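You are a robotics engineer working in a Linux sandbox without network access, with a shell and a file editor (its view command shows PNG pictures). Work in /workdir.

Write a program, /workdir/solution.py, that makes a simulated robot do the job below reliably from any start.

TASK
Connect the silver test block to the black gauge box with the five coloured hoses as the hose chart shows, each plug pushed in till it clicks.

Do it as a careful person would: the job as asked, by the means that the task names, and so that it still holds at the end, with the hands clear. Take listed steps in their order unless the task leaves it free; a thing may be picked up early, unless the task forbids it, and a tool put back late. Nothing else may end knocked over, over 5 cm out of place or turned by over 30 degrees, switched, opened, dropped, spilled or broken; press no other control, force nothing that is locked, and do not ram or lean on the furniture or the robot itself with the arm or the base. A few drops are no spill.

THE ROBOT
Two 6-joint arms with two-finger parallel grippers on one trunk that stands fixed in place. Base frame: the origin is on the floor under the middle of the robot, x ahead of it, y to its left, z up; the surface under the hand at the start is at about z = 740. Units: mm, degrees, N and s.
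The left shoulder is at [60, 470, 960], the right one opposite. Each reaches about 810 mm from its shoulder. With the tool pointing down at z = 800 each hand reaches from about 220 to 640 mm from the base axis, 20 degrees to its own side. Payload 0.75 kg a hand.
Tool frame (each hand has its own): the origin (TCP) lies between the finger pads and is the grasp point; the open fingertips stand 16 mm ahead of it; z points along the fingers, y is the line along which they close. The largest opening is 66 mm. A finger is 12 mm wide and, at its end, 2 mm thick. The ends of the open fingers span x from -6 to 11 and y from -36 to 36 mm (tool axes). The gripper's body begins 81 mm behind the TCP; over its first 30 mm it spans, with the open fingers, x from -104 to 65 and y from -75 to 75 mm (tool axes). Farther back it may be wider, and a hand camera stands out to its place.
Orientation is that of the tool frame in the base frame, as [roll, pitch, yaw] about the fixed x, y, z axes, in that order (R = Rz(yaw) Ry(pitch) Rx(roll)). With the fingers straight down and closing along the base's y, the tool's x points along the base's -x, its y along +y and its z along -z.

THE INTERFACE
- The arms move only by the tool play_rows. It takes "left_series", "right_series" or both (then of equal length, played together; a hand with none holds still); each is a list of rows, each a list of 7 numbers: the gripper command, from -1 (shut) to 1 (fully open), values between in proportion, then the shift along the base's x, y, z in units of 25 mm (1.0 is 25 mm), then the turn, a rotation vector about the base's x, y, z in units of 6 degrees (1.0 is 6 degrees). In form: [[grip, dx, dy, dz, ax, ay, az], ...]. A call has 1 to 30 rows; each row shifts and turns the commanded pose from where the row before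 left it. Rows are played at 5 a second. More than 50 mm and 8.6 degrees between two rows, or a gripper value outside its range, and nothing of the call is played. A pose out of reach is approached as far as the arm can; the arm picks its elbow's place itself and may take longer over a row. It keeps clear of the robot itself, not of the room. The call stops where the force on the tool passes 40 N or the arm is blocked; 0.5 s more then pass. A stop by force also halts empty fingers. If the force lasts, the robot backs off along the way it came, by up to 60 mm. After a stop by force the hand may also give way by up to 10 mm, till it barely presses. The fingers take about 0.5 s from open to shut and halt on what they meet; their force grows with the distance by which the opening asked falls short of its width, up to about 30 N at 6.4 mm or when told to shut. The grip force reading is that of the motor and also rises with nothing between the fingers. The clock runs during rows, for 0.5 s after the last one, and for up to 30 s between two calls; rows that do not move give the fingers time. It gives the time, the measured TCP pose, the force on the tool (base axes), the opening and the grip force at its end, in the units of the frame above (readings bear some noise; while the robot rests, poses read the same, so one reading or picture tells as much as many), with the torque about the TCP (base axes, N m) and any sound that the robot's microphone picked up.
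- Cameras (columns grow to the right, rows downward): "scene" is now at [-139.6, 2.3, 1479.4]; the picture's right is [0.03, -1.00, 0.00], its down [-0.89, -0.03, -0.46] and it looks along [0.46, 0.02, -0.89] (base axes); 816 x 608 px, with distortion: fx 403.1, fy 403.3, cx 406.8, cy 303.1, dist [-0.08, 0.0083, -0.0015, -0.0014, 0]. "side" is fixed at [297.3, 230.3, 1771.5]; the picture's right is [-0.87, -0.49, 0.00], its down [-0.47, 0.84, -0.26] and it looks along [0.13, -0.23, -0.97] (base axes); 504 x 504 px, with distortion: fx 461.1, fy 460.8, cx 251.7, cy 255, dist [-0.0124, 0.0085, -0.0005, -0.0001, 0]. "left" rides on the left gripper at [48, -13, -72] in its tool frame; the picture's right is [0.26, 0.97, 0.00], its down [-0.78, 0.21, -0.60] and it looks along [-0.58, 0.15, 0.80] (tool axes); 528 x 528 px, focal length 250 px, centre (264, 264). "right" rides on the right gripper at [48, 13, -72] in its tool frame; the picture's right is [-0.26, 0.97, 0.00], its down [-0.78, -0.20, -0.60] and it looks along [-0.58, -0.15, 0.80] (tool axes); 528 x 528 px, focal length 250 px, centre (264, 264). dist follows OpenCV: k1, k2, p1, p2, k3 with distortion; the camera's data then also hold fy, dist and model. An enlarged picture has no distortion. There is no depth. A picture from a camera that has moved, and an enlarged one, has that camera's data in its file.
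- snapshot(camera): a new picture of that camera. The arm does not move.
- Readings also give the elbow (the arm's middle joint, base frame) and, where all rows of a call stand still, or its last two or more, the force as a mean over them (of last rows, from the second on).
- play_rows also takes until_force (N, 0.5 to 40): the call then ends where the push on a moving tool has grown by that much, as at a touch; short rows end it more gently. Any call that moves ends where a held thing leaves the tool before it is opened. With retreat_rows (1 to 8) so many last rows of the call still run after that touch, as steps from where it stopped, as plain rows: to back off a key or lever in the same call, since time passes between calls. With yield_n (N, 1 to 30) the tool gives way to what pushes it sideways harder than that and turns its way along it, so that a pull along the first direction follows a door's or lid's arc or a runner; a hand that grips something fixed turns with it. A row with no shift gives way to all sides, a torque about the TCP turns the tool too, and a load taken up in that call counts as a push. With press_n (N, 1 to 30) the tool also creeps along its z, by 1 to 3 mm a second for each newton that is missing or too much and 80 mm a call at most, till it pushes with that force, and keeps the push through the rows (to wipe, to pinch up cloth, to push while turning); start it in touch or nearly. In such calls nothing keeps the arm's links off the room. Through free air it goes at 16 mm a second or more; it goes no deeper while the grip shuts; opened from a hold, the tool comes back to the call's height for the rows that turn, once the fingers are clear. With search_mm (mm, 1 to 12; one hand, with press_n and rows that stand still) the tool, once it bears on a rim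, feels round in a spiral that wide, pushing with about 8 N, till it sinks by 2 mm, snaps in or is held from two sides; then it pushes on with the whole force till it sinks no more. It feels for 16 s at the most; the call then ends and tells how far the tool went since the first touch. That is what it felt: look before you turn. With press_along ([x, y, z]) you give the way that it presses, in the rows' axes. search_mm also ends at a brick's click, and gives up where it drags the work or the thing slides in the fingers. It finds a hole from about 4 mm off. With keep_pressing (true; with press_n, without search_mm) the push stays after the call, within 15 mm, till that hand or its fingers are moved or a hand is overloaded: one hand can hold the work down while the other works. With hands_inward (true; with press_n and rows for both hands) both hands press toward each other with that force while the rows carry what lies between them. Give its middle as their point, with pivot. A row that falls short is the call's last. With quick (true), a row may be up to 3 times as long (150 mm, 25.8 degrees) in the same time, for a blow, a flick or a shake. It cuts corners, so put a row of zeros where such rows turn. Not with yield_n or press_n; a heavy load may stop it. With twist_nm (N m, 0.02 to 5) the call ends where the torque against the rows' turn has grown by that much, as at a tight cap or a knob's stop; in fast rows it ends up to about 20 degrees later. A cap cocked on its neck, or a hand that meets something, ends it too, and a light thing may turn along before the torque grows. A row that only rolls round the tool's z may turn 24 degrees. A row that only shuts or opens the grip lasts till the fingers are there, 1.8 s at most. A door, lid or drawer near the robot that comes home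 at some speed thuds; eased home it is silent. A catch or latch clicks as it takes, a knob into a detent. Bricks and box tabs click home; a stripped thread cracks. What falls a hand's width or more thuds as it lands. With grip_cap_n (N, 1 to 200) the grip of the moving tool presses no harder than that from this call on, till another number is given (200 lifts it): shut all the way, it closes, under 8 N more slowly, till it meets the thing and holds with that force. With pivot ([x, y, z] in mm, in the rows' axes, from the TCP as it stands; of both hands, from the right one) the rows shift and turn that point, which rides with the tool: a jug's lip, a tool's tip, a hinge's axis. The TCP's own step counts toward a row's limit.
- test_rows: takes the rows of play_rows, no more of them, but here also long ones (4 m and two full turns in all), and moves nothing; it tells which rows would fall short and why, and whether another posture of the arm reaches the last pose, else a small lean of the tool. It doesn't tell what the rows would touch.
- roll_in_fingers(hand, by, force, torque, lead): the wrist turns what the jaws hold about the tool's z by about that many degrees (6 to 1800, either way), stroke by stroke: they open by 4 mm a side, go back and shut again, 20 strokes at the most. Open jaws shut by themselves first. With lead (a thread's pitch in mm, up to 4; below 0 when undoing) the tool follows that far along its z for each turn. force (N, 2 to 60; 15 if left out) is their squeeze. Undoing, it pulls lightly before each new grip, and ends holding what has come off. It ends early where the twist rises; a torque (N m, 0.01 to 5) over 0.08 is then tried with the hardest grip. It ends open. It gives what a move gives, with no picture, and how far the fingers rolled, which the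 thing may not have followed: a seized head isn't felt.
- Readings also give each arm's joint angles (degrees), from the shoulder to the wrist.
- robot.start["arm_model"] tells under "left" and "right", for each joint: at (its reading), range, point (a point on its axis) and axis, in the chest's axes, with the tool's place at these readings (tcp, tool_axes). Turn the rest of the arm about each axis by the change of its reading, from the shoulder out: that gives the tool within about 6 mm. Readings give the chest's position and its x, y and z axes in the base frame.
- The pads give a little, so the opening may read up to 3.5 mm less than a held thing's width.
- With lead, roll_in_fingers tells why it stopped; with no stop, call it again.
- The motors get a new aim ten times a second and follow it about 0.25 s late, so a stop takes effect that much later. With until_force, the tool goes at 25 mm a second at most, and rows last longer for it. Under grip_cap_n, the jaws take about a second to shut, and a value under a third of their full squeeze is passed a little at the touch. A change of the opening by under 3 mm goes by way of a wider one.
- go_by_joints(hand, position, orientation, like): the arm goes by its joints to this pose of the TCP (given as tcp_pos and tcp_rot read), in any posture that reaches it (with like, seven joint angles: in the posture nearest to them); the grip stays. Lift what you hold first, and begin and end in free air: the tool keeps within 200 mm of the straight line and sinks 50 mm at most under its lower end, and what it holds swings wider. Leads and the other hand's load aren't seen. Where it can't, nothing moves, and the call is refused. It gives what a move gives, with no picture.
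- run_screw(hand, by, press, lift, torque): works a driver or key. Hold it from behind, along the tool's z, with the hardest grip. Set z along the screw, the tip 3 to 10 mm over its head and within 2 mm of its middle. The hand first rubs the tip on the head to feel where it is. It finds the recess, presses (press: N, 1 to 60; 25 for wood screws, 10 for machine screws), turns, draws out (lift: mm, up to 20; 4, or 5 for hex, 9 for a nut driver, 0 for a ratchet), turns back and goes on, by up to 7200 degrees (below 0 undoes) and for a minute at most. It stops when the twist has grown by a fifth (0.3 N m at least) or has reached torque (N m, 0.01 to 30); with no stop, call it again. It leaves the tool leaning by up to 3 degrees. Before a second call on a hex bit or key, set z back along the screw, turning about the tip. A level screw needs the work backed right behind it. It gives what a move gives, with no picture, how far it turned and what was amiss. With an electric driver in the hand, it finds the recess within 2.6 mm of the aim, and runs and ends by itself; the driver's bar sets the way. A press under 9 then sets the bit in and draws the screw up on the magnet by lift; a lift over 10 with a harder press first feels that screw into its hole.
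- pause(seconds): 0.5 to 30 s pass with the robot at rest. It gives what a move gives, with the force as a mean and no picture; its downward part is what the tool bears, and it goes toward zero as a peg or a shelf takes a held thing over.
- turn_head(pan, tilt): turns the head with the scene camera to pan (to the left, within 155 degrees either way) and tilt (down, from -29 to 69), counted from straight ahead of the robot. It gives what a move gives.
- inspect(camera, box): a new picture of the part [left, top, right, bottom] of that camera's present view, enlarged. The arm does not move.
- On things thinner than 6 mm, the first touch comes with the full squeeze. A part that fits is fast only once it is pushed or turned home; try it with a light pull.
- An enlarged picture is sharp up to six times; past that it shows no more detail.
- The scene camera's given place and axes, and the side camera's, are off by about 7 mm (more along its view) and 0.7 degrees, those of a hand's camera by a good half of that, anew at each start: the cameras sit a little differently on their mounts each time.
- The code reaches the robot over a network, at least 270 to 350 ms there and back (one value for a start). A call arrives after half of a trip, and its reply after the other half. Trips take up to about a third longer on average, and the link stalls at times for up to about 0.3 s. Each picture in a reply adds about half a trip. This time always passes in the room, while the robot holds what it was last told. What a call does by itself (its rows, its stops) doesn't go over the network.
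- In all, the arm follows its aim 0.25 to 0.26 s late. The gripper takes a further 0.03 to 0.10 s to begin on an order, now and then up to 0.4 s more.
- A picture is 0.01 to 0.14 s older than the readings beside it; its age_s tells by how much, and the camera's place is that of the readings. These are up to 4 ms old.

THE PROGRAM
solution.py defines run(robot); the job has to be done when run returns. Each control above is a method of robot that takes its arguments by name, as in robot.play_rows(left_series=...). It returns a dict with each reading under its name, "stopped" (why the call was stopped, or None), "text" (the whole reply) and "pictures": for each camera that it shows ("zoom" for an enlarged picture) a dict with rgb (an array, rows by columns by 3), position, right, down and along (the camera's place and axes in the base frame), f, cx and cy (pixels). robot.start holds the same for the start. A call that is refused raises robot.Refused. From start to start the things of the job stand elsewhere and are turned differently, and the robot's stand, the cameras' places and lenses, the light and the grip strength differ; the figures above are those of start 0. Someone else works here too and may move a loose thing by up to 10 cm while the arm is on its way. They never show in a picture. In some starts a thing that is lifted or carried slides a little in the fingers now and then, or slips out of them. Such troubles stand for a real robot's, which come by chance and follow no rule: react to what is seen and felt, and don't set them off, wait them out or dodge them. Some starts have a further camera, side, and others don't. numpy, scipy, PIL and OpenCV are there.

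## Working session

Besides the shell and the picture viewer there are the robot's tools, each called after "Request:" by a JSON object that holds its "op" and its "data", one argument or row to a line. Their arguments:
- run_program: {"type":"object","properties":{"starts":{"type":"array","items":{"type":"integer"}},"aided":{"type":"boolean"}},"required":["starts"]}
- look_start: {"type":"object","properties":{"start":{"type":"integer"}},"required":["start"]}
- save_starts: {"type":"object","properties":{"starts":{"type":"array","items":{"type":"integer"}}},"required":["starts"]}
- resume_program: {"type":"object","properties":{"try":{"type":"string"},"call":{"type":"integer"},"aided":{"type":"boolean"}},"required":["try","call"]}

Start 0 reads:
t: 0.0
left_tcp_pos: [316.8, 158.5, 1075.0]
left_tcp_rot: [179.5, -0.3, 179.9]
left_ft_force: [1.1, -0.2, -0.4]
left_moment: [0.01, 0.05, 0.01]
left_finger_gap: 66.0
left_grip_force: 0.0
left_joint angles: [50.5, 9.3, 0.0, 75.3, 0.0, 96.0, 50.4]
left_elbow: [127.8, 387.0, 1245.9]
right_tcp_pos: [318.8, -153.4, 1019.7]
right_tcp_rot: [-179.5, -0.6, 180.0]
right_ft_force: [0.4, -0.3, -0.3]
right_moment: [0.0, 0.0, 0.01]
right_finger_gap: 66.0
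right_grip_force: 0.1
right_joint angles: [50.7, 10.4, 0.0, 84.4, 0.1, 86.0, 50.6]
right_elbow: [131.2, -382.9, 1244.0]
chest position: [-0.1, -0.1, 960.0]
chest axes: [[1.0, 0.0, 0.0], [0.0, 1.0, 0.0], [0.0, 0.0, 1.0]]
head pan, tilt: [1.9, 62.5]
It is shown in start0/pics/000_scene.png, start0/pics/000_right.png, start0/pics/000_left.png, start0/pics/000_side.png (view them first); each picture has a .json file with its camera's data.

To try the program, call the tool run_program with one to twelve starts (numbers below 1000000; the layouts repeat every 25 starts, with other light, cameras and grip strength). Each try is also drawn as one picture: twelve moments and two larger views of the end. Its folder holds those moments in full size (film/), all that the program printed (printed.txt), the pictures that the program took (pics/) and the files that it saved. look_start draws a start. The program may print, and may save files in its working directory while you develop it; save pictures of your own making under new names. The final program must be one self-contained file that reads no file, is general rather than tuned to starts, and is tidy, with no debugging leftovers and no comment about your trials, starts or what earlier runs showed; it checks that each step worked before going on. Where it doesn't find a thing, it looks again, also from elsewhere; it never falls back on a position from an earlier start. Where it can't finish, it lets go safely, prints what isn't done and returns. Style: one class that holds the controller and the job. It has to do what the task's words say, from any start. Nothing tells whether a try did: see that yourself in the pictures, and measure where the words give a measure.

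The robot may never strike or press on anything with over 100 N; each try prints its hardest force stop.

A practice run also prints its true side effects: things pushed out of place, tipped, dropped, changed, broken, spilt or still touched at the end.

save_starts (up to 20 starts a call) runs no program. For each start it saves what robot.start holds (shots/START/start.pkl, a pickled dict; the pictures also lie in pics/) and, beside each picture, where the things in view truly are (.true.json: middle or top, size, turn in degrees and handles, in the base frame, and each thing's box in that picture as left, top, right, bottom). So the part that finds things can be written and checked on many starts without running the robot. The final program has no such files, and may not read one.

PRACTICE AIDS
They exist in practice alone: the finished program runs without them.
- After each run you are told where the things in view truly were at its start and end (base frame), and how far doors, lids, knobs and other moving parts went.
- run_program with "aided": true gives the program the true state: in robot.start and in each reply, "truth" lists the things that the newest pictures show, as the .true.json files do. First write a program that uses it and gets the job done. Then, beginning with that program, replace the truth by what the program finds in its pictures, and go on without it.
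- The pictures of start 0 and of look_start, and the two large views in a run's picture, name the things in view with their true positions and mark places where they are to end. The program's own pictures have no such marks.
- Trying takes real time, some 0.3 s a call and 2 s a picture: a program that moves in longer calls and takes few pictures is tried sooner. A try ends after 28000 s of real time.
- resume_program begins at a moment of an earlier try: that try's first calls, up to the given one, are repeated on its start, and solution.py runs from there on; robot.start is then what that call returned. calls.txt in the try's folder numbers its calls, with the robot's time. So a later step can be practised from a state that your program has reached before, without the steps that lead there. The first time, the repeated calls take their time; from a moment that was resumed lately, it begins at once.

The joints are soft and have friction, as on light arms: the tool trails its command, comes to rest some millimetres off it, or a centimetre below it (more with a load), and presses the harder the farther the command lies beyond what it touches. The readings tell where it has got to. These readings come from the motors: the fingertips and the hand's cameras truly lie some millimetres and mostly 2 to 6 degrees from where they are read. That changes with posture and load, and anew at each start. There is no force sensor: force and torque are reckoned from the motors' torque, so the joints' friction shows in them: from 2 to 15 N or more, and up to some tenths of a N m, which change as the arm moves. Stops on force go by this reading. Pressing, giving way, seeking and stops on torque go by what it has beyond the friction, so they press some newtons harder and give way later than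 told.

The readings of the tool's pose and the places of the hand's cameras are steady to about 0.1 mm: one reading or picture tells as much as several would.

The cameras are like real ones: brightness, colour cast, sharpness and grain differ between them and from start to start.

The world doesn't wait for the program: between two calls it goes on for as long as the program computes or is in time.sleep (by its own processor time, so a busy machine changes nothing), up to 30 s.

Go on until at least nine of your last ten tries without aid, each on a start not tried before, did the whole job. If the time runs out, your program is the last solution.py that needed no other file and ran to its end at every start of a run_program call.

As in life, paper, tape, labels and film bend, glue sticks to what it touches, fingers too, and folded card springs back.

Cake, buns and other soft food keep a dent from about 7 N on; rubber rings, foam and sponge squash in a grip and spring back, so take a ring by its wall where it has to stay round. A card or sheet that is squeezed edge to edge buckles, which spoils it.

```bash
cd /workdir; ls -laR . | head -50; cat start0/pics/*.json; nproc; free -g; python3 -c "import cv2, scipy, numpy; print(cv2.__version__, scipy.__version__, numpy.__version__)"
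```

```text
.:
total 16
drwxr-xr-x  4 agent agent 4096 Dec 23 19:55 .
drwxr-xr-x 22 root  root  4096 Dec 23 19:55 ..
drwxr-xr-x  2 agent agent 4096 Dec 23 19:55 pics
drwxr-xr-x  3 agent agent 4096 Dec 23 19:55 start0

./pics:
total 8
drwxr-xr-x 2 agent agent 4096 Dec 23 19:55 .
drwxr-xr-x 4 agent agent 4096 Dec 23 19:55 ..

./start0:
total 12
drwxr-xr-x 3 agent agent 4096 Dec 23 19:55 .
drwxr-xr-x 4 agent agent 4096 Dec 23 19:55 ..
drwxr-xr-x 2 agent agent 4096 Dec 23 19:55 pics

./start0/pics:
total 1640
drwxr-xr-x 2 agent agent   4096 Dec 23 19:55 .
drwxr-xr-x 3 agent agent   4096 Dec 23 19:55 ..
-rw-r--r-- 1 agent agent    195 Jan  1  1970 000_left.json
-rw-r--r-- 1 agent agent 385614 Jan  1  1970 000_left.png
-rw-r--r-- 1 agent agent    197 Jan  1  1970 000_right.json
-rw-r--r-- 1 agent agent 329027 Jan  1  1970 000_right.png
-rw-r--r-- 1 agent agent    273 Jan  1  1970 000_scene.json
-rw-r--r-- 1 agent agent 542192 Jan  1  1970 000_scene.png
-rw-r--r-- 1 agent agent    276 Jan  1  1970 000_side.json
-rw-r--r-- 1 agent agent 385923 Jan  1  1970 000_side.png
{"position": [269.0, 144.9, 1147.3], "right": [-0.2554, 0.9668, 0.0085], "down": [0.779, 0.2006, 0.5941], "along": [0.5727, 0.1584, -0.8044], "f": 250.0, "cx": 264.0, "cy": 264.0, "age_s": 0.036}{"position": [270.4, -140.5, 1092.9], "right": [0.2547, 0.967, -0.0118], "down": [0.7814, -0.1986, 0.5917], "along": [0.5698, -0.1599, -0.806], "f": 250.0, "cx": 264.0, "cy": 264.0, "age_s": 0.044}{"position": [-139.6, 2.3, 1479.4], "right": [0.0339, -0.9994, 0.0], "down": [-0.8866, -0.0301, -0.4615], "along": [0.4612, 0.0156, -0.8872], "f": 403.1, "cx": 406.8, "cy": 303.1, "fy": 403.3, "dist": [-0.08, 0.0083, -0.0015, -0.0014, 0], "model": "radial", "age_s": 0.047}{"position": [297.3, 230.3, 1771.5], "right": [-0.8708, -0.4917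, 0.0], "down": [-0.4749, 0.841, -0.2594], "along": [0.1276, -0.2259, -0.9658], "f": 461.1, "cx": 251.7, "cy": 255.0, "fy": 460.8, "dist": [-0.0124, 0.0085, -0.0005, -0.0001, 0], "model": "radial", "age_s": 0.054}2
               total        used        free      shared  buff/cache   available
Mem:               3           0           3           0           0           3
Swap:              0           0           0
4.12.0 1.16.1 2.3.5
```

View /workdir/start0/pics/000_scene.png

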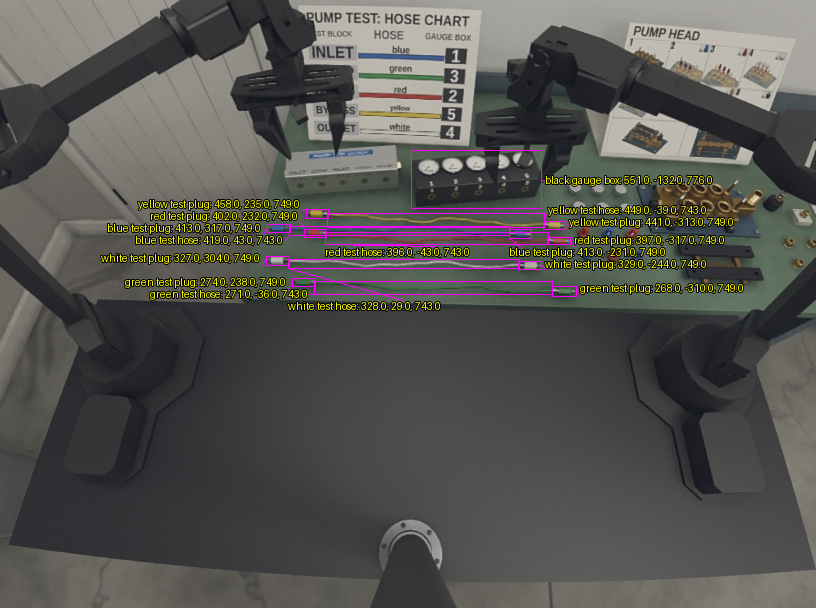

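View /workdir/start0/pics/000_right.png

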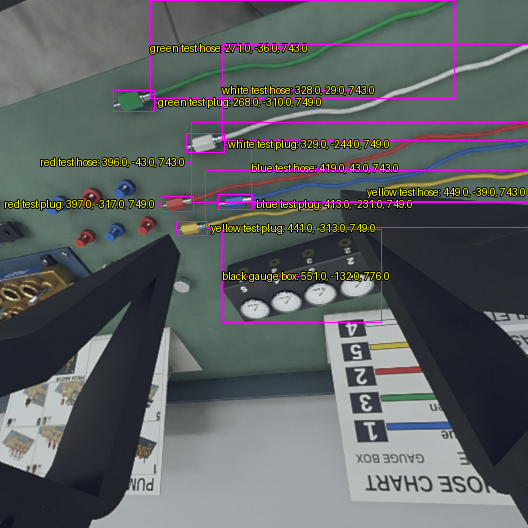

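View /workdir/start0/pics/000_left.png

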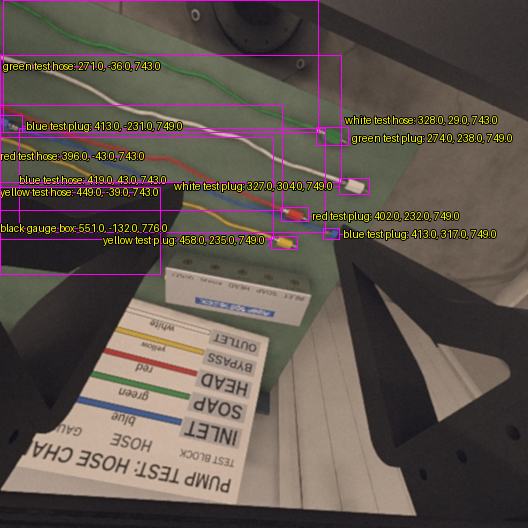

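View /workdir/start0/pics/000_side.png

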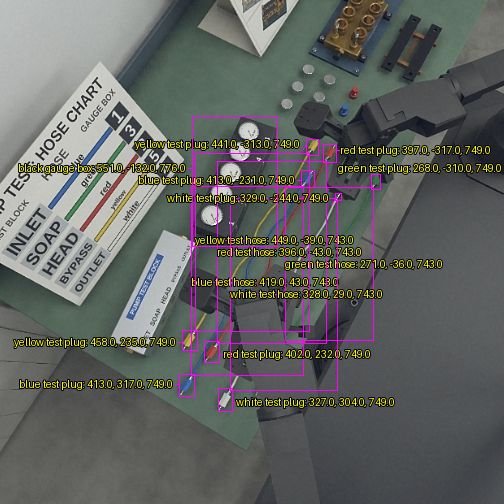

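Request:
{"op": "save_starts", "data": {
  "starts": [0,1,2,3,4,5,6,7,8,9,10,11,12,13,14,15,16,17,18,19]
}}

```text
shots/0: start.pkl, pics/000_scene.true.json, pics/000_right.true.json, pics/000_left.true.json, pics/000_side.true.json
shots/1: start.pkl, pics/000_scene.true.json, pics/000_right.true.json, pics/000_left.true.json, pics/000_side.true.json
shots/2: start.pkl, pics/000_scene.true.json, pics/000_right.true.json, pics/000_left.true.json, pics/000_side.true.json
shots/3: start.pkl, pics/000_scene.true.json, pics/000_right.true.json, pics/000_left.true.json, pics/000_side.true.json
shots/4: start.pkl, pics/000_scene.true.json, pics/000_right.true.json, pics/000_left.true.json, pics/000_side.true.json
shots/5: start.pkl, pics/000_scene.true.json, pics/000_right.true.json, pics/000_left.true.json, pics/000_side.true.json
shots/6: start.pkl, pics/000_scene.true.json, pics/000_right.true.json, pics/000_left.true.json, pics/000_side.true.json
shots/7: start.pkl, pics/000_scene.true.json, pics/000_right.true.json, pics/000_left.true.json, pics/000_side.true.json
shots/8: start.pkl, pics/000_scene.true.json, pics/000_right.true.json, pics/000_left.true.json, pics/000_side.true.json
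shots/9: start.pkl, pics/000_scene.true.json, pics/000_right.true.json, pics/000_left.true.json, pics/000_side.true.json
shots/10: start.pkl, pics/000_scene.true.json, pics/000_right.true.json, pics/000_left.true.json, pics/000_side.true.json
shots/11: start.pkl, pics/000_scene.true.json, pics/000_right.true.json, pics/000_left.true.json, pics/000_side.true.json
shots/12: start.pkl, pics/000_scene.true.json, pics/000_right.true.json, pics/000_left.true.json, pics/000_side.true.json
shots/13: start.pkl, pics/000_scene.true.json, pics/000_right.true.json, pics/000_left.true.json, pics/000_side.true.json
shots/14: start.pkl, pics/000_scene.true.json, pics/000_right.true.json, pics/000_left.true.json, pics/000_side.true.json
shots/15: start.pkl, pics/000_scene.true.json, pics/000_right.true.json, pics/000_left.true.json, pics/000_side.true.json
shots/16: start.pkl, pics/000_scene.true.json, pics/000_right.true.json, pics/000_left.true.json, pics/000_side.true.json
shots/17: start.pkl, pics/000_scene.true.json, pics/000_right.true.json, pics/000_left.true.json, pics/000_side.true.json
shots/18: start.pkl, pics/000_scene.true.json, pics/000_right.true.json, pics/000_left.true.json, pics/000_side.true.json
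shots/19: start.pkl, pics/000_scene.true.json, pics/000_right.true.json, pics/000_left.true.json, pics/000_side.true.json
```

Request:
{"op": "save_starts", "data": {
  "starts": [20,21,22,23,24]
}}

```text
shots/20: start.pkl, pics/000_scene.true.json, pics/000_right.true.json, pics/000_left.true.json, pics/000_side.true.json
shots/21: start.pkl, pics/000_scene.true.json, pics/000_right.true.json, pics/000_left.true.json, pics/000_side.true.json
shots/22: start.pkl, pics/000_scene.true.json, pics/000_right.true.json, pics/000_left.true.json, pics/000_side.true.json
shots/23: start.pkl, pics/000_scene.true.json, pics/000_right.true.json, pics/000_left.true.json, pics/000_side.true.json
shots/24: start.pkl, pics/000_scene.true.json, pics/000_right.true.json, pics/000_left.true.json, pics/000_side.true.json
```

```bash
cd /workdir; ls shots/0 shots/0/pics; cat shots/0/pics/000_scene.true.json; python3 -c "
import pickle
d=pickle.load(open('shots/0/start.pkl','rb'))
for k,v in d.items():
    if k=='pictures':
        for c,p in v.items(): print(c,{a:(b.shape if hasattr(b,'shape') else b) for a,b in p.items()})
    else: print(k,repr(v))
"; pip list 2>/dev/null; fc-list | head -30
```

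```text
shots/0:
pics
start.pkl

shots/0/pics:
000_left.json
000_left.png
000_left.true.json
000_right.json
000_right.png
000_right.true.json
000_scene.json
000_scene.png
000_scene.true.json
000_side.json
000_side.png
000_side.true.json
{"time_s": 0.0, "things": [{"name": "blue test hose", "centre": [419.0, 43.0, 743.0], "corners": [[413.0, 293.0, 749.0], [414.0, -207.0, 749.0], [414.0, -207.0, 749.0], [413.0, 293.0, 749.0]], "top_z": 749.0, "box": [289, 226, 509, 235]}, {"name": "blue test plug", "centre": [413.0, 317.0, 749.0], "size": [17.0, 15.0, 48.0], "yaw": 9.0, "tilt": 90, "foot_top_z": [740.0, 757.0], "box": [267, 224, 290, 232]}, {"name": "blue test plug", "centre": [413.0, -231.0, 749.0], "size": [17.0, 15.0, 48.0], "yaw": 169.0, "tilt": 90, "foot_top_z": [740.0, 757.0], "box": [509, 229, 531, 238]}, {"name": "green test hose", "centre": [271.0, -36.0, 743.0], "corners": [[274.0, 214.0, 749.0], [268.0, -286.0, 749.0], [268.0, -286.0, 749.0], [274.0, 214.0, 749.0]], "top_z": 749.0, "box": [314, 281, 552, 294]}, {"name": "green test plug", "centre": [274.0, 238.0, 749.0], "size": [17.0, 15.0, 48.0], "yaw": 170.0, "tilt": 90, "foot_top_z": [740.0, 757.0], "box": [292, 278, 315, 286]}, {"name": "green test plug", "centre": [268.0, -310.0, 749.0], "size": [17.0, 15.0, 48.0], "yaw": 0.0, "tilt": 90, "foot_top_z": [740.0, 757.0], "box": [552, 286, 576, 296]}, {"name": "red test hose", "centre": [396.0, -43.0, 743.0], "corners": [[401.0, 208.0, 749.0], [397.0, -293.0, 749.0], [397.0, -293.0, 749.0], [401.0, 208.0, 749.0]], "top_z": 749.0, "box": [325, 232, 548, 244]}, {"name": "red test plug", "centre": [402.0, 232.0, 749.0], "size": [17.0, 15.0, 48.0], "yaw": 162.0, "tilt": 90, "foot_top_z": [740.0, 757.0], "box": [304, 229, 326, 237]}, {"name": "red test plug", "centre":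 [397.0, -317.0, 749.0], "size": [17.0, 15.0, 48.0], "yaw": 173.0, "tilt": 90, "foot_top_z": [740.0, 757.0], "box": [547, 237, 570, 244]}, {"name": "yellow test hose", "centre": [449.0, -39.0, 743.0], "corners": [[442.0, -289.0, 749.0], [442.0, -289.0, 749.0], [457.0, 211.0, 749.0], [457.0, 211.0, 749.0]], "top_z": 749.0, "box": [327, 213, 544, 227]}, {"name": "yellow test plug", "centre": [458.0, 235.0, 749.0], "size": [17.0, 15.0, 48.0], "yaw": -1.0, "tilt": 90, "foot_top_z": [740.0, 757.0], "box": [306, 209, 328, 218]}, {"name": "yellow test plug", "centre": [441.0, -313.0, 749.0], "size": [17.0, 15.0, 48.0], "yaw": 1.0, "tilt": 90, "foot_top_z": [740.0, 757.0], "box": [543, 221, 565, 229]}, {"name": "white test hose", "centre": [328.0, 29.0, 743.0], "corners": [[327.0, 280.0, 749.0], [329.0, -220.0, 749.0], [329.0, -220.0, 749.0], [327.0, 280.0, 749.0]], "top_z": 749.0, "box": [288, 259, 519, 268]}, {"name": "white test plug", "centre": [327.0, 304.0, 749.0], "size": [17.0, 15.0, 48.0], "yaw": 171.0, "tilt": 90, "foot_top_z": [740.0, 757.0], "box": [266, 256, 289, 265]}, {"name": "white test plug", "centre": [329.0, -244.0, 749.0], "size": [17.0, 15.0, 48.0], "yaw": 1.0, "tilt": 90, "foot_top_z": [740.0, 757.0], "box": [518, 261, 541, 269]}, {"name": "black gauge box", "centre": [551.0, -132.0, 776.0], "size": [290.0, 90.0, 73.0], "yaw": -82.0, "tilt": 0, "foot_top_z": [740.0, 813.0], "box": [411, 150, 541, 208]}]}stopped None
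text 't: 0.0\nleft_tcp_pos: [316.8, 158.5, 1075.0]\nleft_tcp_rot: [179.5, -0.3, 179.9]\nleft_ft_force: [1.1, -0.2, -0.4]\nleft_moment: [0.01, 0.05, 0.01]\nleft_finger_gap: 66.0\nleft_grip_force: 0.0\nleft_joint angles: [50.5, 9.3, 0.0, 75.3, 0.0, 96.0, 50.4]\nleft_elbow: [127.8, 387.0, 1245.9]\nright_tcp_pos: [318.8, -153.4, 1019.7]\nright_tcp_rot: [-179.5, -0.6, 180.0]\nright_ft_force: [0.4, -0.3, -0.3]\nright_moment: [0.0, 0.0, 0.01]\nright_finger_gap: 66.0\nright_grip_force: 0.1\nright_joint angles: [50.7, 10.4, 0.0, 84.4, 0.1, 86.0, 50.6]\nright_elbow: [131.2, -382.9, 1244.0]\nchest position: [-0.1, -0.1, 960.0]\nchest axes: [[1.0, 0.0, 0.0], [0.0, 1.0, 0.0], [0.0, 0.0, 1.0]]\nhead pan, tilt: [1.9, 62.5]'
t 0.0
left_tcp_pos [316.8, 158.5, 1075.0]
left_tcp_rot [179.5, -0.3, 179.9]
left_ft_force [1.1, -0.2, -0.4]
left_moment [0.01, 0.05, 0.01]
left_finger_gap 66.0
left_grip_force 0.0
left_joint angles [50.5, 9.3, 0.0, 75.3, 0.0, 96.0, 50.4]
left_elbow [127.8, 387.0, 1245.9]
right_tcp_pos [318.8, -153.4, 1019.7]
right_tcp_rot [-179.5, -0.6, 180.0]
right_ft_force [0.4, -0.3, -0.3]
right_moment [0.0, 0.0, 0.01]
right_finger_gap 66.0
right_grip_force 0.1
right_joint angles [50.7, 10.4, 0.0, 84.4, 0.1, 86.0, 50.6]
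right_elbow [131.2, -382.9, 1244.0]
chest position [-0.1, -0.1, 960.0]
chest axes [[1.0, 0.0, 0.0], [0.0, 1.0, 0.0], [0.0, 0.0, 1.0]]
head pan, tilt [1.9, 62.5]
scene {'position': (3,), 'right': (3,), 'down': (3,), 'along': (3,), 'f': 403.1, 'cx': 406.8, 'cy': 303.1, 'fy': 403.3, 'dist': (5,), 'model': 'radial', 'age_s': 0.047, 'rgb': (608, 816, 3)}
right {'position': (3,), 'right': (3,), 'down': (3,), 'along': (3,), 'f': 250.0, 'cx': 264.0, 'cy': 264.0, 'age_s': 0.044, 'rgb': (528, 528, 3)}
left {'position': (3,), 'right': (3,), 'down': (3,), 'along': (3,), 'f': 250.0, 'cx': 264.0, 'cy': 264.0, 'age_s': 0.036, 'rgb': (528, 528, 3)}
side {'position': (3,), 'right': (3,), 'down': (3,), 'along': (3,), 'f': 461.1, 'cx': 251.7, 'cy': 255.0, 'fy': 460.8, 'dist': (5,), 'model': 'radial', 'age_s': 0.054, 'rgb': (504, 504, 3)}
arm_model {'left': {'at': [50.5, 9.28, 0.0, 75.31, 0.01, 96.02, 50.38], 'range': [[-175.0, 175.0], [-104.0, 70.0], [0.0, 0.0], [2.0, 178.0], [-175.0, 175.0], [-105.0, 126.0], [-175.0, 175.0]], 'point': [[60.0, 470.0, -48.0], [60.0, 470.0, 0.0], [60.0, 470.0, 0.0], [128.2, 387.3, 286.5], [254.8, 233.7, 305.3], [318.1, 156.8, 314.7], [317.4, 157.7, 210.0]], 'axis': [[0.0, 0.0, -1.0], [0.7717, 0.636, 0.0], [0.0, 0.0, 0.0], [0.7717, 0.636, 0.0], [-0.6332, 0.7682, -0.0942], [0.7717, 0.636, -0.0001], [0.0069, -0.0082, 0.9999]], 'slides': [False, False, False, False, False, False, False], 'tcp': [316.8, 158.5, 115.0], 'tool_axes': [[-1.0, 0.0014, 0.0061], [0.0014, 1.0, 0.0081], [-0.0061, 0.0082, -0.9999]]}, 'right': {'at': [50.69, 10.36, 0.0, 84.41, 0.14, 86.02, 50.59], 'range': [[-175.0, 175.0], [-104.0, 70.0], [0.0, 0.0], [2.0, 178.0], [-175.0, 175.0], [-105.0, 126.0], [-175.0, 175.0]], 'point': [[60.0, -470.0, -48.1], [60.0, -470.0, 0.0], [60.0, -470.0, 0.0],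 [131.3, -382.9, 284.4], [257.6, -228.7, 267.8], [320.7, -151.6, 259.5], [319.6, -152.6, 154.7]], 'axis': [[0.0, 0.0, 1.0], [-0.7737, 0.6335, 0.0], [0.0, 0.0, 0.0], [-0.7737, 0.6335, 0.0], [0.6314, 0.771, -0.0831], [-0.7736, 0.6337, 0.0024], [-0.0106, -0.0091, -0.9999]], 'slides': [False, False, False, False, False, False, False], 'tcp': [318.7, -153.4, 59.7], 'tool_axes': [[-1.0, -0.0007, 0.0098], [-0.0008, 1.0, -0.0091], [-0.0098, -0.0091, -0.9999]]}}bash: fc-list: command not found
```

```bash
cd /workdir; mkdir -p tmp; cat > tmp/mont.py <<'E'
import pickle,cv2,numpy as np,json
ims=[]
for s in range(25):
    d=pickle.load(open(f'shots/{s}/start.pkl','rb'))
    p=d['pictures']['scene']
    im=p['rgb'][:330,180:700].copy()
    cv2.putText(im,str(s),(5,20),0,0.7,(255,255,0),2)
    ims.append(im)
    t=json.load(open(f'shots/{s}/pics/000_scene.true.json'))
    g=[x for x in t['things'] if 'plug' not in x['name'] and 'hose' not in x['name']]
    print(s,list(d['pictures']),p['position'],p['f'],d['head pan, tilt'],d['left_tcp_pos'],d['right_tcp_pos'],d['chest position'],[(x['name'],x['centre'],x['yaw'],x['size']) for x in g])
for k in range(0,25,9):
    a=ims[k:k+9]
    while len(a)<9:a.append(np.zeros_like(ims[0]))
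    cv2.imwrite(f'tmp/m{k}.png',np.vstack([np.hstack(a[i:i+3]) for i in (0,3,6)])[:,:,::-1])
E
python3 tmp/mont.py
```

```text
0 ['scene', 'right', 'left', 'side'] [-139.6    2.3 1479.4] 403.1 [1.9, 62.5] [316.8, 158.5, 1075.0] [318.8, -153.4, 1019.7] [-0.1, -0.1, 960.0] [('black gauge box', [551.0, -132.0, 776.0], -82.0, [290.0, 90.0, 73.0])]
1 ['scene', 'right', 'left', 'side'] [-127.     4.1 1492.9] 398.1 [2.9, 52.1] [342.8, 89.8, 979.6] [348.3, -231.5, 1089.6] [0.1, -0.0, 959.9] [('silver test block', [612.0, 133.0, 773.0], -78.0, [276.0, 80.0, 66.0])]
2 ['scene', 'right', 'left', 'side'] [-131.9   -9.  1487.7] 449.8 [-6.8, 55.9] [299.8, 189.1, 1102.0] [338.6, -104.4, 980.8] [0.1, 0.1, 959.9] [('black gauge box', [515.0, -73.0, 776.0], -100.0, [290.0, 90.0, 73.0])]
3 ['scene', 'right', 'left', 'side'] [-127.7   14.8 1493.8] 471.7 [10.6, 51.4] [361.5, 210.7, 1030.2] [341.1, -92.1, 979.1] [0.0, 0.0, 959.9] [('black gauge box', [510.0, -90.0, 776.0], -98.0, [290.0, 90.0, 73.0])]
4 ['scene', 'right', 'left', 'side'] [-128.9   18.8 1493.3] 372.4 [13.5, 51.8] [399.1, 273.3, 1003.4] [351.9, -39.0, 1024.5] [0.1, 0.0, 959.8] [('silver test block', [623.0, 267.0, 773.0], -88.0, [276.0, 80.0, 66.0])]
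5 ['scene', 'right', 'left', 'side'] [-137.9   -6.  1481.1] 375.9 [-5.0, 61.1] [385.5, 231.9, 1007.9] [345.4, -76.6, 1010.4] [0.0, 0.2, 960.1] [('silver test block', [576.0, 241.0, 773.0], -68.0, [276.0, 80.0, 66.0])]
6 ['scene', 'right', 'left', 'side'] [-135.1    5.3 1483.8] 455.2 [4.2, 59.0] [387.1, 347.1, 1104.8] [350.1, -51.3, 979.0] [-0.1, 0.1, 960.0] [('black gauge box', [553.0, -34.0, 776.0], -95.0, [290.0, 90.0, 73.0])]
7 ['scene', 'right', 'left', 'side'] [-139.    10.8 1480.7] 410.4 [9.0, 61.5] [324.9, 141.0, 1057.7] [323.8, -143.8, 1062.9] [-0.1, -0.1, 960.0] [('blue check valve', [360.0, -377.0, 755.0], 90.0, [22.0, 22.0, 30.0])]
8 ['scene', 'right', 'left', 'side'] [-1.2320e+02 -7.0000e-01  1.4981e+03] 408.3 [-0.5, 48.5] [314.8, 163.5, 1083.3] [339.3, -101.1, 1028.2] [0.1, 0.2, 960.0] [('black gauge box', [529.0, -81.0, 778.0], -84.0, [290.0, 90.0, 73.0])]
9 ['scene', 'right', 'left', 'side'] [-134.    14.  1486.3] 379.0 [10.9, 57.0] [338.1, 104.5, 1026.3] [362.5, -207.8, 1050.3] [-0.1, 0.1, 960.0] [('silver test block', [491.0, 166.0, 773.0], -90.0, [276.0, 80.0, 66.0])]
10 ['scene', 'right', 'left', 'side'] [-121.4    5.9 1501.2] 422.2 [3.9, 46.4] [379.1, 176.6, 980.0] [268.5, -111.1, 1063.8] [0.1, 0.1, 960.1] [('silver test block', [508.0, 184.0, 773.0], -94.0, [276.0, 80.0, 66.0])]
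11 ['scene', 'right', 'left', 'side'] [-123.4    3.  1497.8] 411.8 [2.0, 48.6] [426.8, 281.4, 1012.2] [282.3, -68.7, 1045.8] [-0.0, 0.0, 960.0] [('silver test block', [578.0, 283.0, 773.0], -99.0, [276.0, 80.0, 66.0])]
12 ['scene', 'right', 'left', 'side'] [-142.6   16.5 1478.6] 385.0 [14.4, 63.3] [373.6, 248.5, 1007.9] [287.8, -36.6, 1050.1] [-0.0, -0.1, 960.1] [('silver test block', [554.0, 289.0, 773.0], -82.0, [276.0, 80.0, 66.0])]
13 ['scene', 'right', 'left', 'side'] [-137.8   -9.4 1481.7] 403.6 [-7.7, 60.7] [337.5, 107.7, 1019.3] [379.3, -175.9, 980.3] [-0.1, -0.1, 959.9] [('black gauge box', [524.0, -159.0, 776.0], -103.0, [290.0, 90.0, 73.0])]
14 ['scene', 'right', 'left', 'side'] [-1.2370e+02 -5.0000e-01  1.4974e+03] 414.2 [-0.4, 49.0] [318.0, 157.0, 1058.6] [322.0, -147.6, 1009.1] [-0.0, 0.1, 960.0] [('black gauge box', [512.0, -126.0, 776.0], -94.0, [290.0, 90.0, 73.0])]
15 ['scene', 'right', 'left', 'side'] [-130.4  -27.6 1494.6] 398.0 [-19.8, 50.9] [340.7, 96.1, 1007.6] [354.2, -222.7, 1042.9] [-0.2, -0.0, 960.1] [('silver test block', [482.0, 121.0, 773.0], -87.0, [276.0, 80.0, 66.0])]
16 ['scene', 'right', 'left', 'side'] [-133.7   -4.2 1485.2] 424.9 [-3.2, 57.9] [321.4, 150.4, 1031.1] [347.1, -69.0, 1009.1] [-0.1, 0.1, 960.1] [('black gauge box', [507.0, -74.0, 776.0], -96.0, [290.0, 90.0, 73.0])]
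17 ['scene', 'right', 'left', 'side'] [-1.3440e+02  6.0000e-01  1.4843e+03] 438.2 [0.4, 58.5] [366.5, 202.2, 1049.7] [342.4, -88.0, 980.1] [-0.1, 0.0, 960.2] [('black gauge box', [568.0, -81.0, 776.0], -85.0, [290.0, 90.0, 73.0])]
18 ['scene', 'right', 'left', 'side'] [-118.4  -14.7 1508.2] 372.6 [-9.4, 41.8] [352.7, 33.5, 1008.3] [421.0, -320.1, 1031.4] [-0.1, -0.1, 960.1] [('black gauge box', [589.0, -225.0, 776.0], -100.0, [290.0, 90.0, 73.0])]
19 ['scene', 'right', 'left', 'side'] [-126.5   11.7 1494.7] 424.2 [8.3, 50.8] [358.2, 216.9, 1013.9] [339.1, -101.3, 1012.8] [0.0, 0.1, 959.9] [('silver test block', [526.0, 225.0, 773.0], -95.0, [276.0, 80.0, 66.0])]
20 ['scene', 'right', 'left', 'side'] [-120.9    9.1 1502.4] 457.0 [6.0, 45.6] [312.5, 167.3, 1074.5] [326.6, -136.5, 1002.1] [-0.0, 0.0, 960.0] [('blue check valve', [360.0, -327.0, 755.0], 90.0, [22.0, 22.0, 30.0])]
21 ['scene', 'right', 'left', 'side'] [-122.4  -19.3 1502.7] 462.1 [-12.9, 45.4] [350.2, 53.3, 978.4] [410.4, -332.5, 1077.9] [-0.0, 0.1, 959.6] [('silver test block', [590.0, 93.0, 773.0], -83.0, [276.0, 80.0, 66.0])]
22 ['scene', 'right', 'left', 'side'] [-126.4   -7.7 1494. ] 402.4 [-5.5, 51.3] [322.6, 146.9, 1031.3] [327.5, -135.2, 1025.8] [0.0, 0.2, 960.1] [('black gauge box', [559.0, -139.0, 776.0], -90.0, [290.0, 90.0, 73.0])]
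23 ['scene', 'right', 'left', 'side'] [-121.8   -6.  1500.4] 379.7 [-4.0, 46.9] [352.5, 33.9, 1023.8] [397.3, -352.1, 1076.5] [0.0, -0.0, 960.2] [('silver test block', [572.0, 69.0, 773.0], -84.0, [276.0, 80.0, 66.0])]
24 ['scene', 'right', 'left', 'side'] [-127.5    1.8 1492.4] 478.9 [1.3, 52.5] [342.8, 285.0, 1082.5] [350.5, -49.3, 1012.4] [0.2, -0.0, 959.9] [('black gauge box', [564.0, -36.0, 776.0], -92.0, [290.0, 90.0, 73.0])]
```

View /workdir/tmp/m0.png

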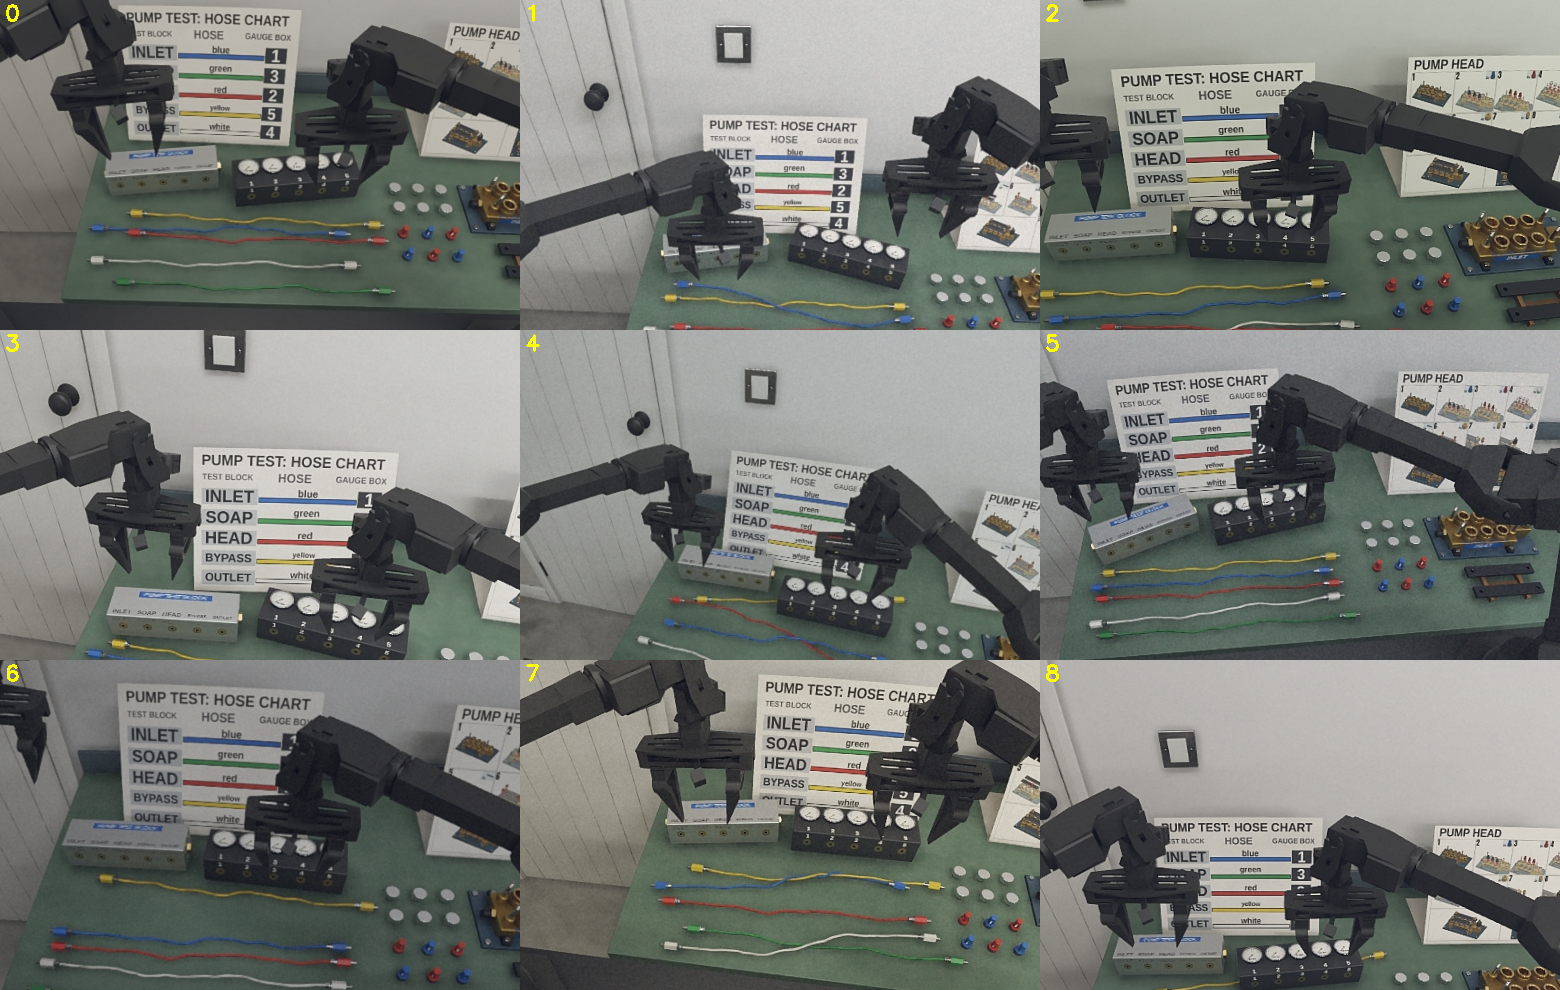

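View /workdir/tmp/m9.png

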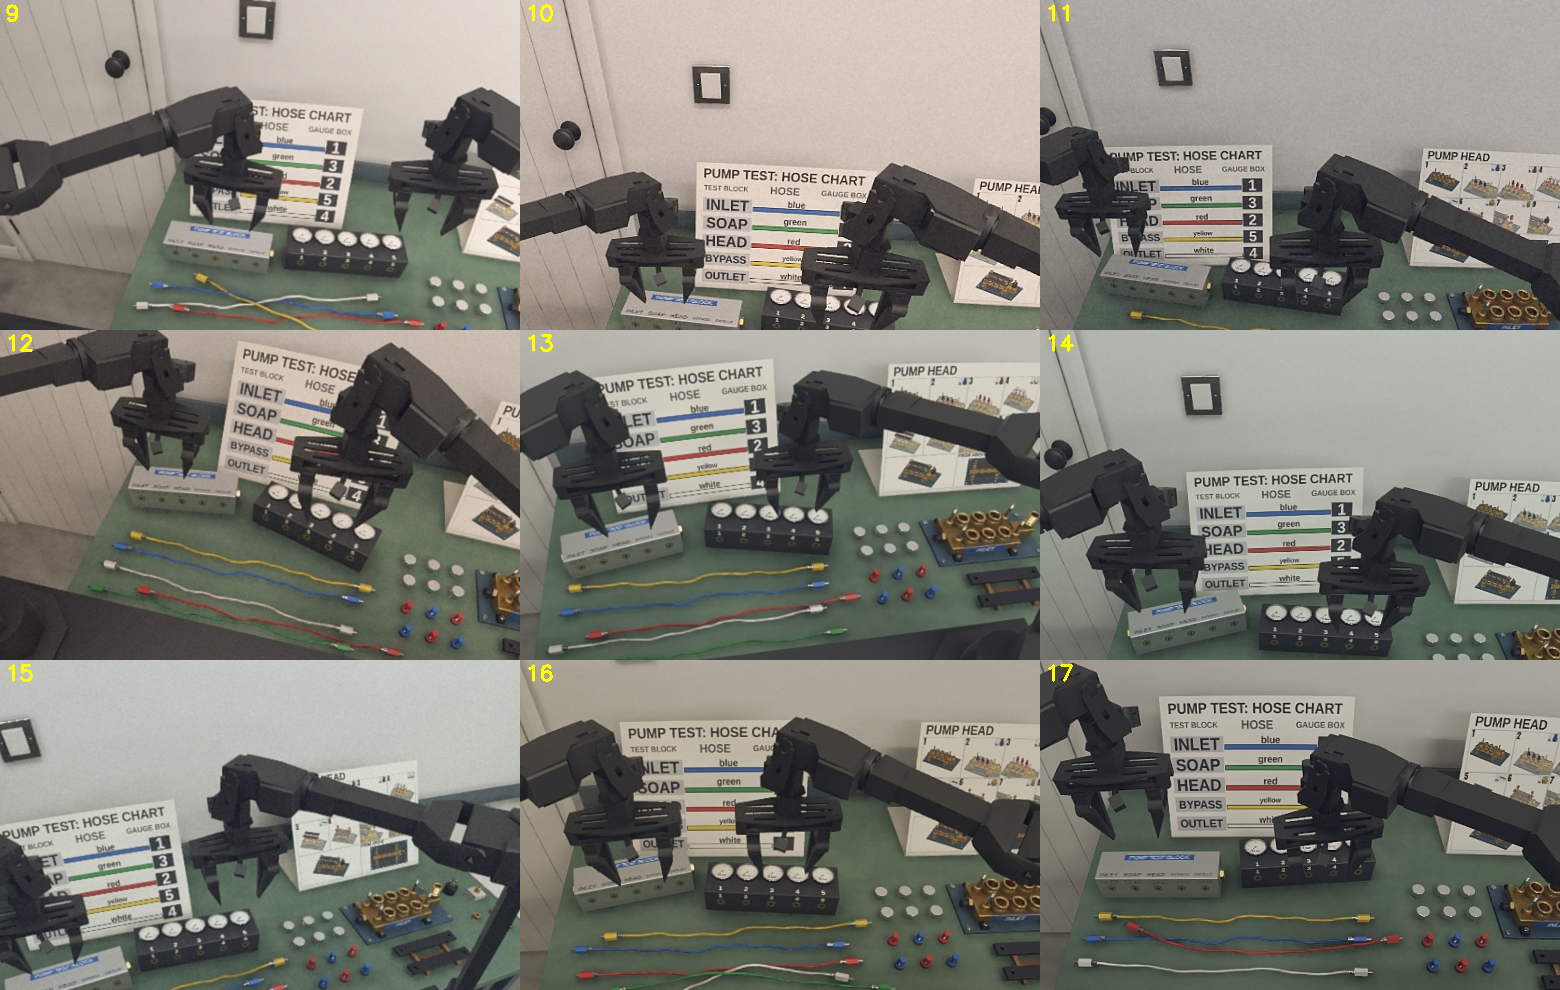

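View /workdir/tmp/m18.png

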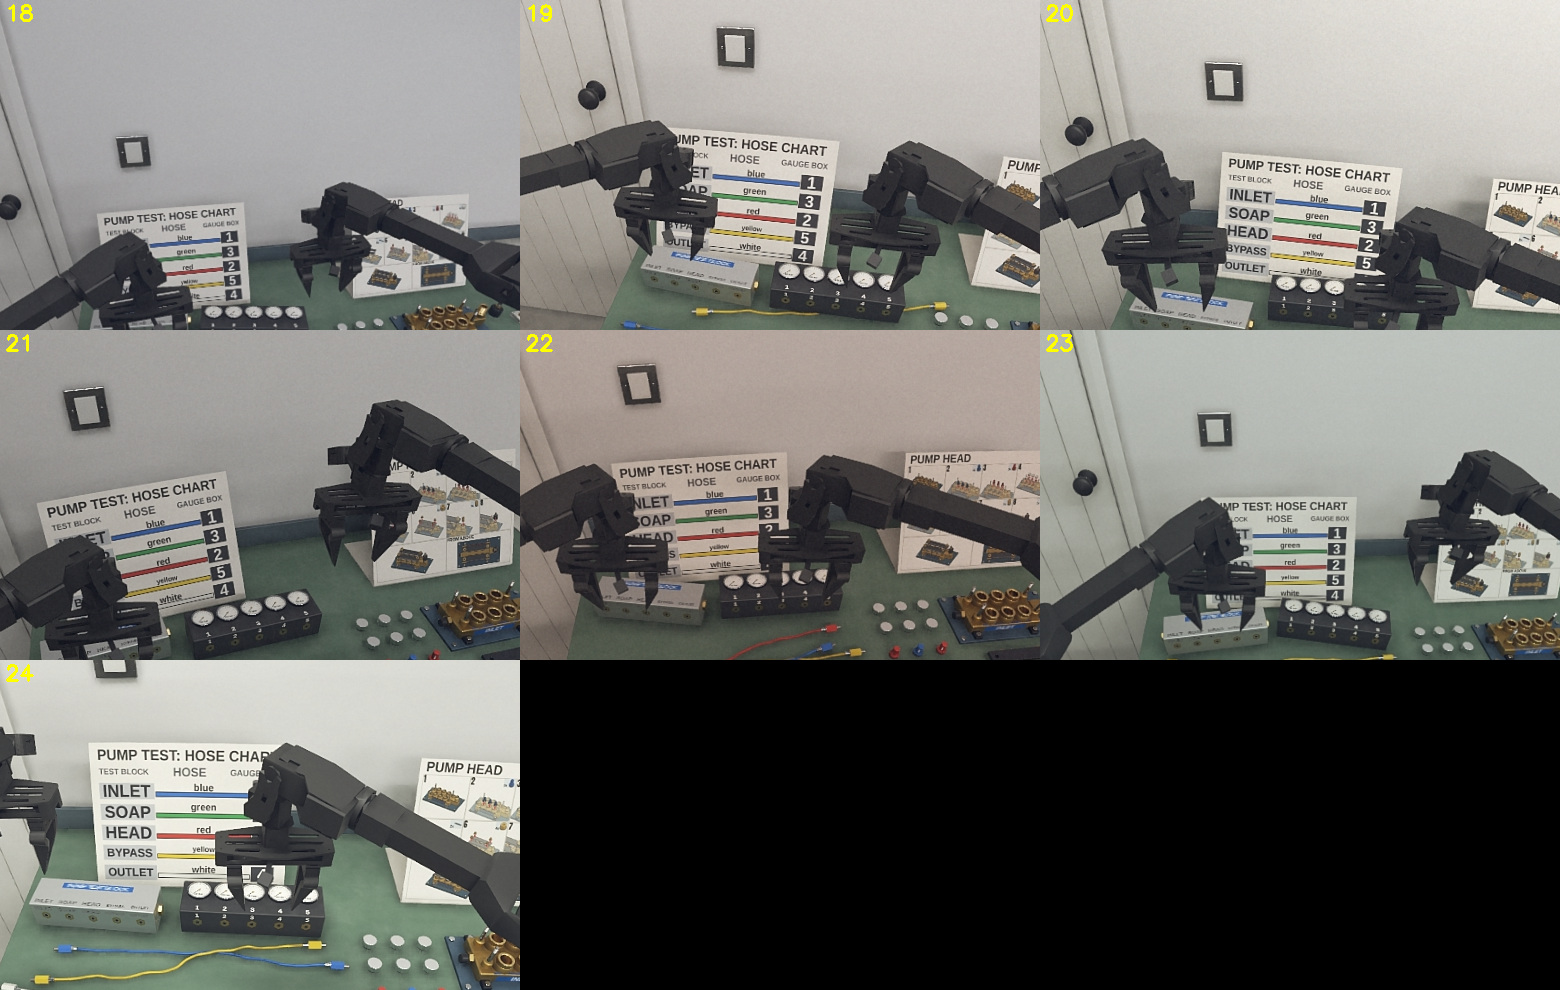

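```bash
cd /workdir; cat > tmp/tr.py <<'E'
import json,glob
for s in range(25):
    th={}
    for c in ['scene','left','right','side']:
        t=json.load(open(f'shots/{s}/pics/000_{c}.true.json'))
        for x in t['things']:
            th[(x['name'],tuple(x['centre']))]=x
    print('==',s,[(x['name'][:6],[int(v) for v in x['centre']],x.get('yaw')) for x in th.values() if 'plug' not in x['name'] and 'hose' not in x['name']])
    print('   ',' | '.join(x['name'][0]+' %d %d %d'%tuple(x['centre'])+(' t%d'%x['tilt'] if x['tilt']!=90 else '') for x in th.values() if 'plug' in x['name']))
E
python3 tmp/tr.py
```

```text
== 0 [('black ', [551, -132, 776], -82.0)]
    b 413 317 749 | b 413 -231 749 | g 274 238 749 | g 268 -310 749 | r 402 232 749 | r 397 -317 749 | y 458 235 749 | y 441 -313 749 | w 327 304 749 | w 329 -244 749
== 1 [('silver', [612, 133, 773], -78.0)]
    b 507 206 748 | b 425 -326 747 | g 289 185 749 | g 319 -362 749 | r 379 193 749 | r 391 -355 749 | y 462 229 749 | y 462 -319 749 | w 366 260 749 | w 353 -288 749
== 2 [('black ', [515, -73, 776], -100.0)]
    b 364 340 749 | b 363 -208 749 | g 218 351 749 | g 232 -197 749 | r 335 236 748 | r 263 -307 747 | y 427 368 749 | y 394 -179 749 | w 304 320 749 | w 290 -219 749
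== 3 [('black ', [510, -90, 776], -98.0)]
    b 381 368 749 | b 380 -180 749 | g 245 258 749 | g 237 -290 749 | r 344 295 749 | r 355 -252 749 | y 413 330 749 | y 413 -219 749 | w 312 345 749 | w 289 -203 749
== 4 [('silver', [623, 267, 773], -88.0)]
    b 413 363 747 | b 426 -182 748 | g 283 336 749 | g 308 -212 749 | r 493 376 749 | r 374 -152 749 | y 512 307 749 | y 645 -225 749 | w 343 407 749 | w 321 -141 749
== 5 [('silver', [576, 241, 773], -68.0)]
    b 421 354 749 | b 421 -195 749 | g 287 315 749 | g 290 -233 749 | r 387 336 749 | r 382 -212 749 | y 463 330 749 | y 463 -219 749 | w 319 342 749 | w 344 -205 749
== 6 [('black ', [553, -34, 776], -95.0)]
    b 364 386 749 | b 363 -162 749 | g 232 393 749 | g 230 -155 749 | r 329 380 749 | r 329 -169 749 | y 506 323 749 | y 466 -224 749 | w 290 391 749 | w 278 -157 749
== 7 [('blue c', [360, -377, 755], 90.0)]
    b 418 297 747 | b 493 -238 748 | g 313 198 749 | g 313 -349 749 | r 377 268 749 | r 404 -280 749 | y 478 225 748 t89 | y 506 -318 747 | w 266 237 747 | w 362 -298 748
== 8 [('black ', [529, -81, 778], -84.0)]
    b 370 358 749 | b 372 -190 749 | g 223 331 749 | g 243 -217 749 | r 327 328 749 | r 326 -220 749 | y 471 245 749 | y 584 -291 749 t91 | w 295 358 749 | w 277 -189 749
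== 9 [('silver', [491, 166, 773], -90.0)]
    b 366 291 747 | b 385 -258 748 | g 232 274 749 | g 234 -274 749 | r 310 223 749 | r 374 -319 749 | y 407 191 747 | y 291 -341 747 | w 301 310 747 | w 429 -222 748
== 10 [('silver', [508, 184, 773], -94.0)]
    b 368 322 749 | b 370 -226 749 | g 282 194 747 | g 249 -349 747 | r 339 252 749 | r 364 -295 749 | y 422 279 749 | y 416 -269 749 | w 225 279 747 | w 258 -251 747
== 11 [('silver', [578, 283, 773], -99.0)]
    b 401 302 747 | b 283 -232 748 | g 263 409 749 | g 273 -139 749 | r 416 415 747 | r 382 -131 748 t89 | y 485 321 749 | y 413 -223 749 | w 346 390 749 | w 311 -157 749 t88
== 12 [('silver', [554, 289, 773], -82.0)]
    b 366 390 749 | b 361 -158 749 | g 244 398 749 | g 239 -150 749 | r 264 294 749 | r 254 -254 749 | y 407 366 749 | y 398 -182 749 | w 310 395 749 | w 280 -152 749
== 13 [('black ', [524, -159, 776], -103.0)]
    b 370 302 749 | b 367 -246 749 | g 242 293 749 | g 245 -255 749 | r 305 240 749 | r 324 -307 749 | y 432 292 749 | y 417 -256 749 | w 281 321 749 | w 304 -226 749
== 14 [('black ', [512, -126, 776], -94.0)]
    b 375 311 749 | b 367 -228 749 | g 247 303 749 | g 225 -243 749 | r 188 227 748 t86 | r 304 -299 747 | y 418 308 749 | y 414 -240 749 | w 335 223 748 t88 | w 403 -320 748 t89
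== 15 [('silver', [482, 121, 773], -87.0)]
    b 380 270 749 | b 368 -278 749 | g 227 206 749 | g 234 -342 749 | r 343 226 749 | r 333 -322 749 | y 411 191 749 | y 405 -357 749 | w 293 167 749 | w 270 -381 749
== 16 [('black ', [507, -74, 776], -96.0)]
    b 382 341 749 | b 366 -207 749 | g 275 260 747 | g 256 -282 747 | r 317 320 749 | r 322 -228 749 | y 413 282 749 | y 420 -266 749 | w 230 329 747 | w 286 -202 747
== 17 [('black ', [568, -81, 776], -85.0)]
    b 370 361 749 | b 373 -187 749 | g 237 367 749 | g 222 -181 749 | r 399 282 748 t89 | r 375 -255 747 | y 427 348 749 | y 427 -200 749 | w 313 366 747 | w 297 -182 747
== 18 [('black ', [589, -225, 776], -100.0)]
    b 426 207 749 | b 415 -341 749 | g 280 71 747 | g 292 -472 748 t91 | r 392 137 749 | r 361 -410 749 | y 497 193 749 | y 473 -355 749 | w 343 127 747 | w 264 -412 751 t91
== 19 [('silver', [526, 225, 773], -95.0)]
    b 378 352 749 | b 370 -196 749 | g 214 371 749 | g 216 -177 749 | r 321 328 749 | r 334 -220 749 | y 440 205 749 | y 543 -333 749 | w 275 297 749 | w 286 -251 749
== 20 [('blue c', [360, -327, 755], 90.0)]
    b 421 333 749 | b 410 -215 749 | g 281 279 749 | g 312 -268 749 | r 378 368 749 | r 368 -180 749 | y 466 283 749 | y 486 -265 749 | w 327 353 749 | w 317 -195 749
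== 21 [('silver', [590, 93, 773], -83.0)]
    b 417 210 749 | b 420 -338 749 t89 | g 316 115 749 | g 265 -431 749 | r 376 135 749 | r 332 -411 749 | y 488 129 749 | y 400 -412 749 | w 337 212 749 | w 321 -336 749
== 22 [('black ', [559, -139, 776], -90.0)]
    b 374 313 747 | b 404 -227 748 t86 | g 244 159 749 | g 230 -389 749 | r 329 277 747 | r 457 -250 748 t89 | y 385 258 747 | y 383 -290 748 t89 | w 274 268 749 | w 250 -279 749
== 23 [('silver', [572, 69, 773], -84.0)]
    b 425 208 749 | b 422 -340 749 | g 356 111 749 | g 316 -435 749 | r 386 199 749 | r 382 -349 749 | y 492 180 749 | y 474 -367 749 | w 270 155 749 | w 277 -393 749
== 24 [('black ', [564, -36, 776], -92.0)]
    b 467 341 748 | b 441 -206 747 | g 247 376 749 | g 244 -172 749 | r 304 333 749 | r 282 -215 749 | y 389 368 747 | y 492 -166 748 | w 366 427 749 | w 297 -117 749
```

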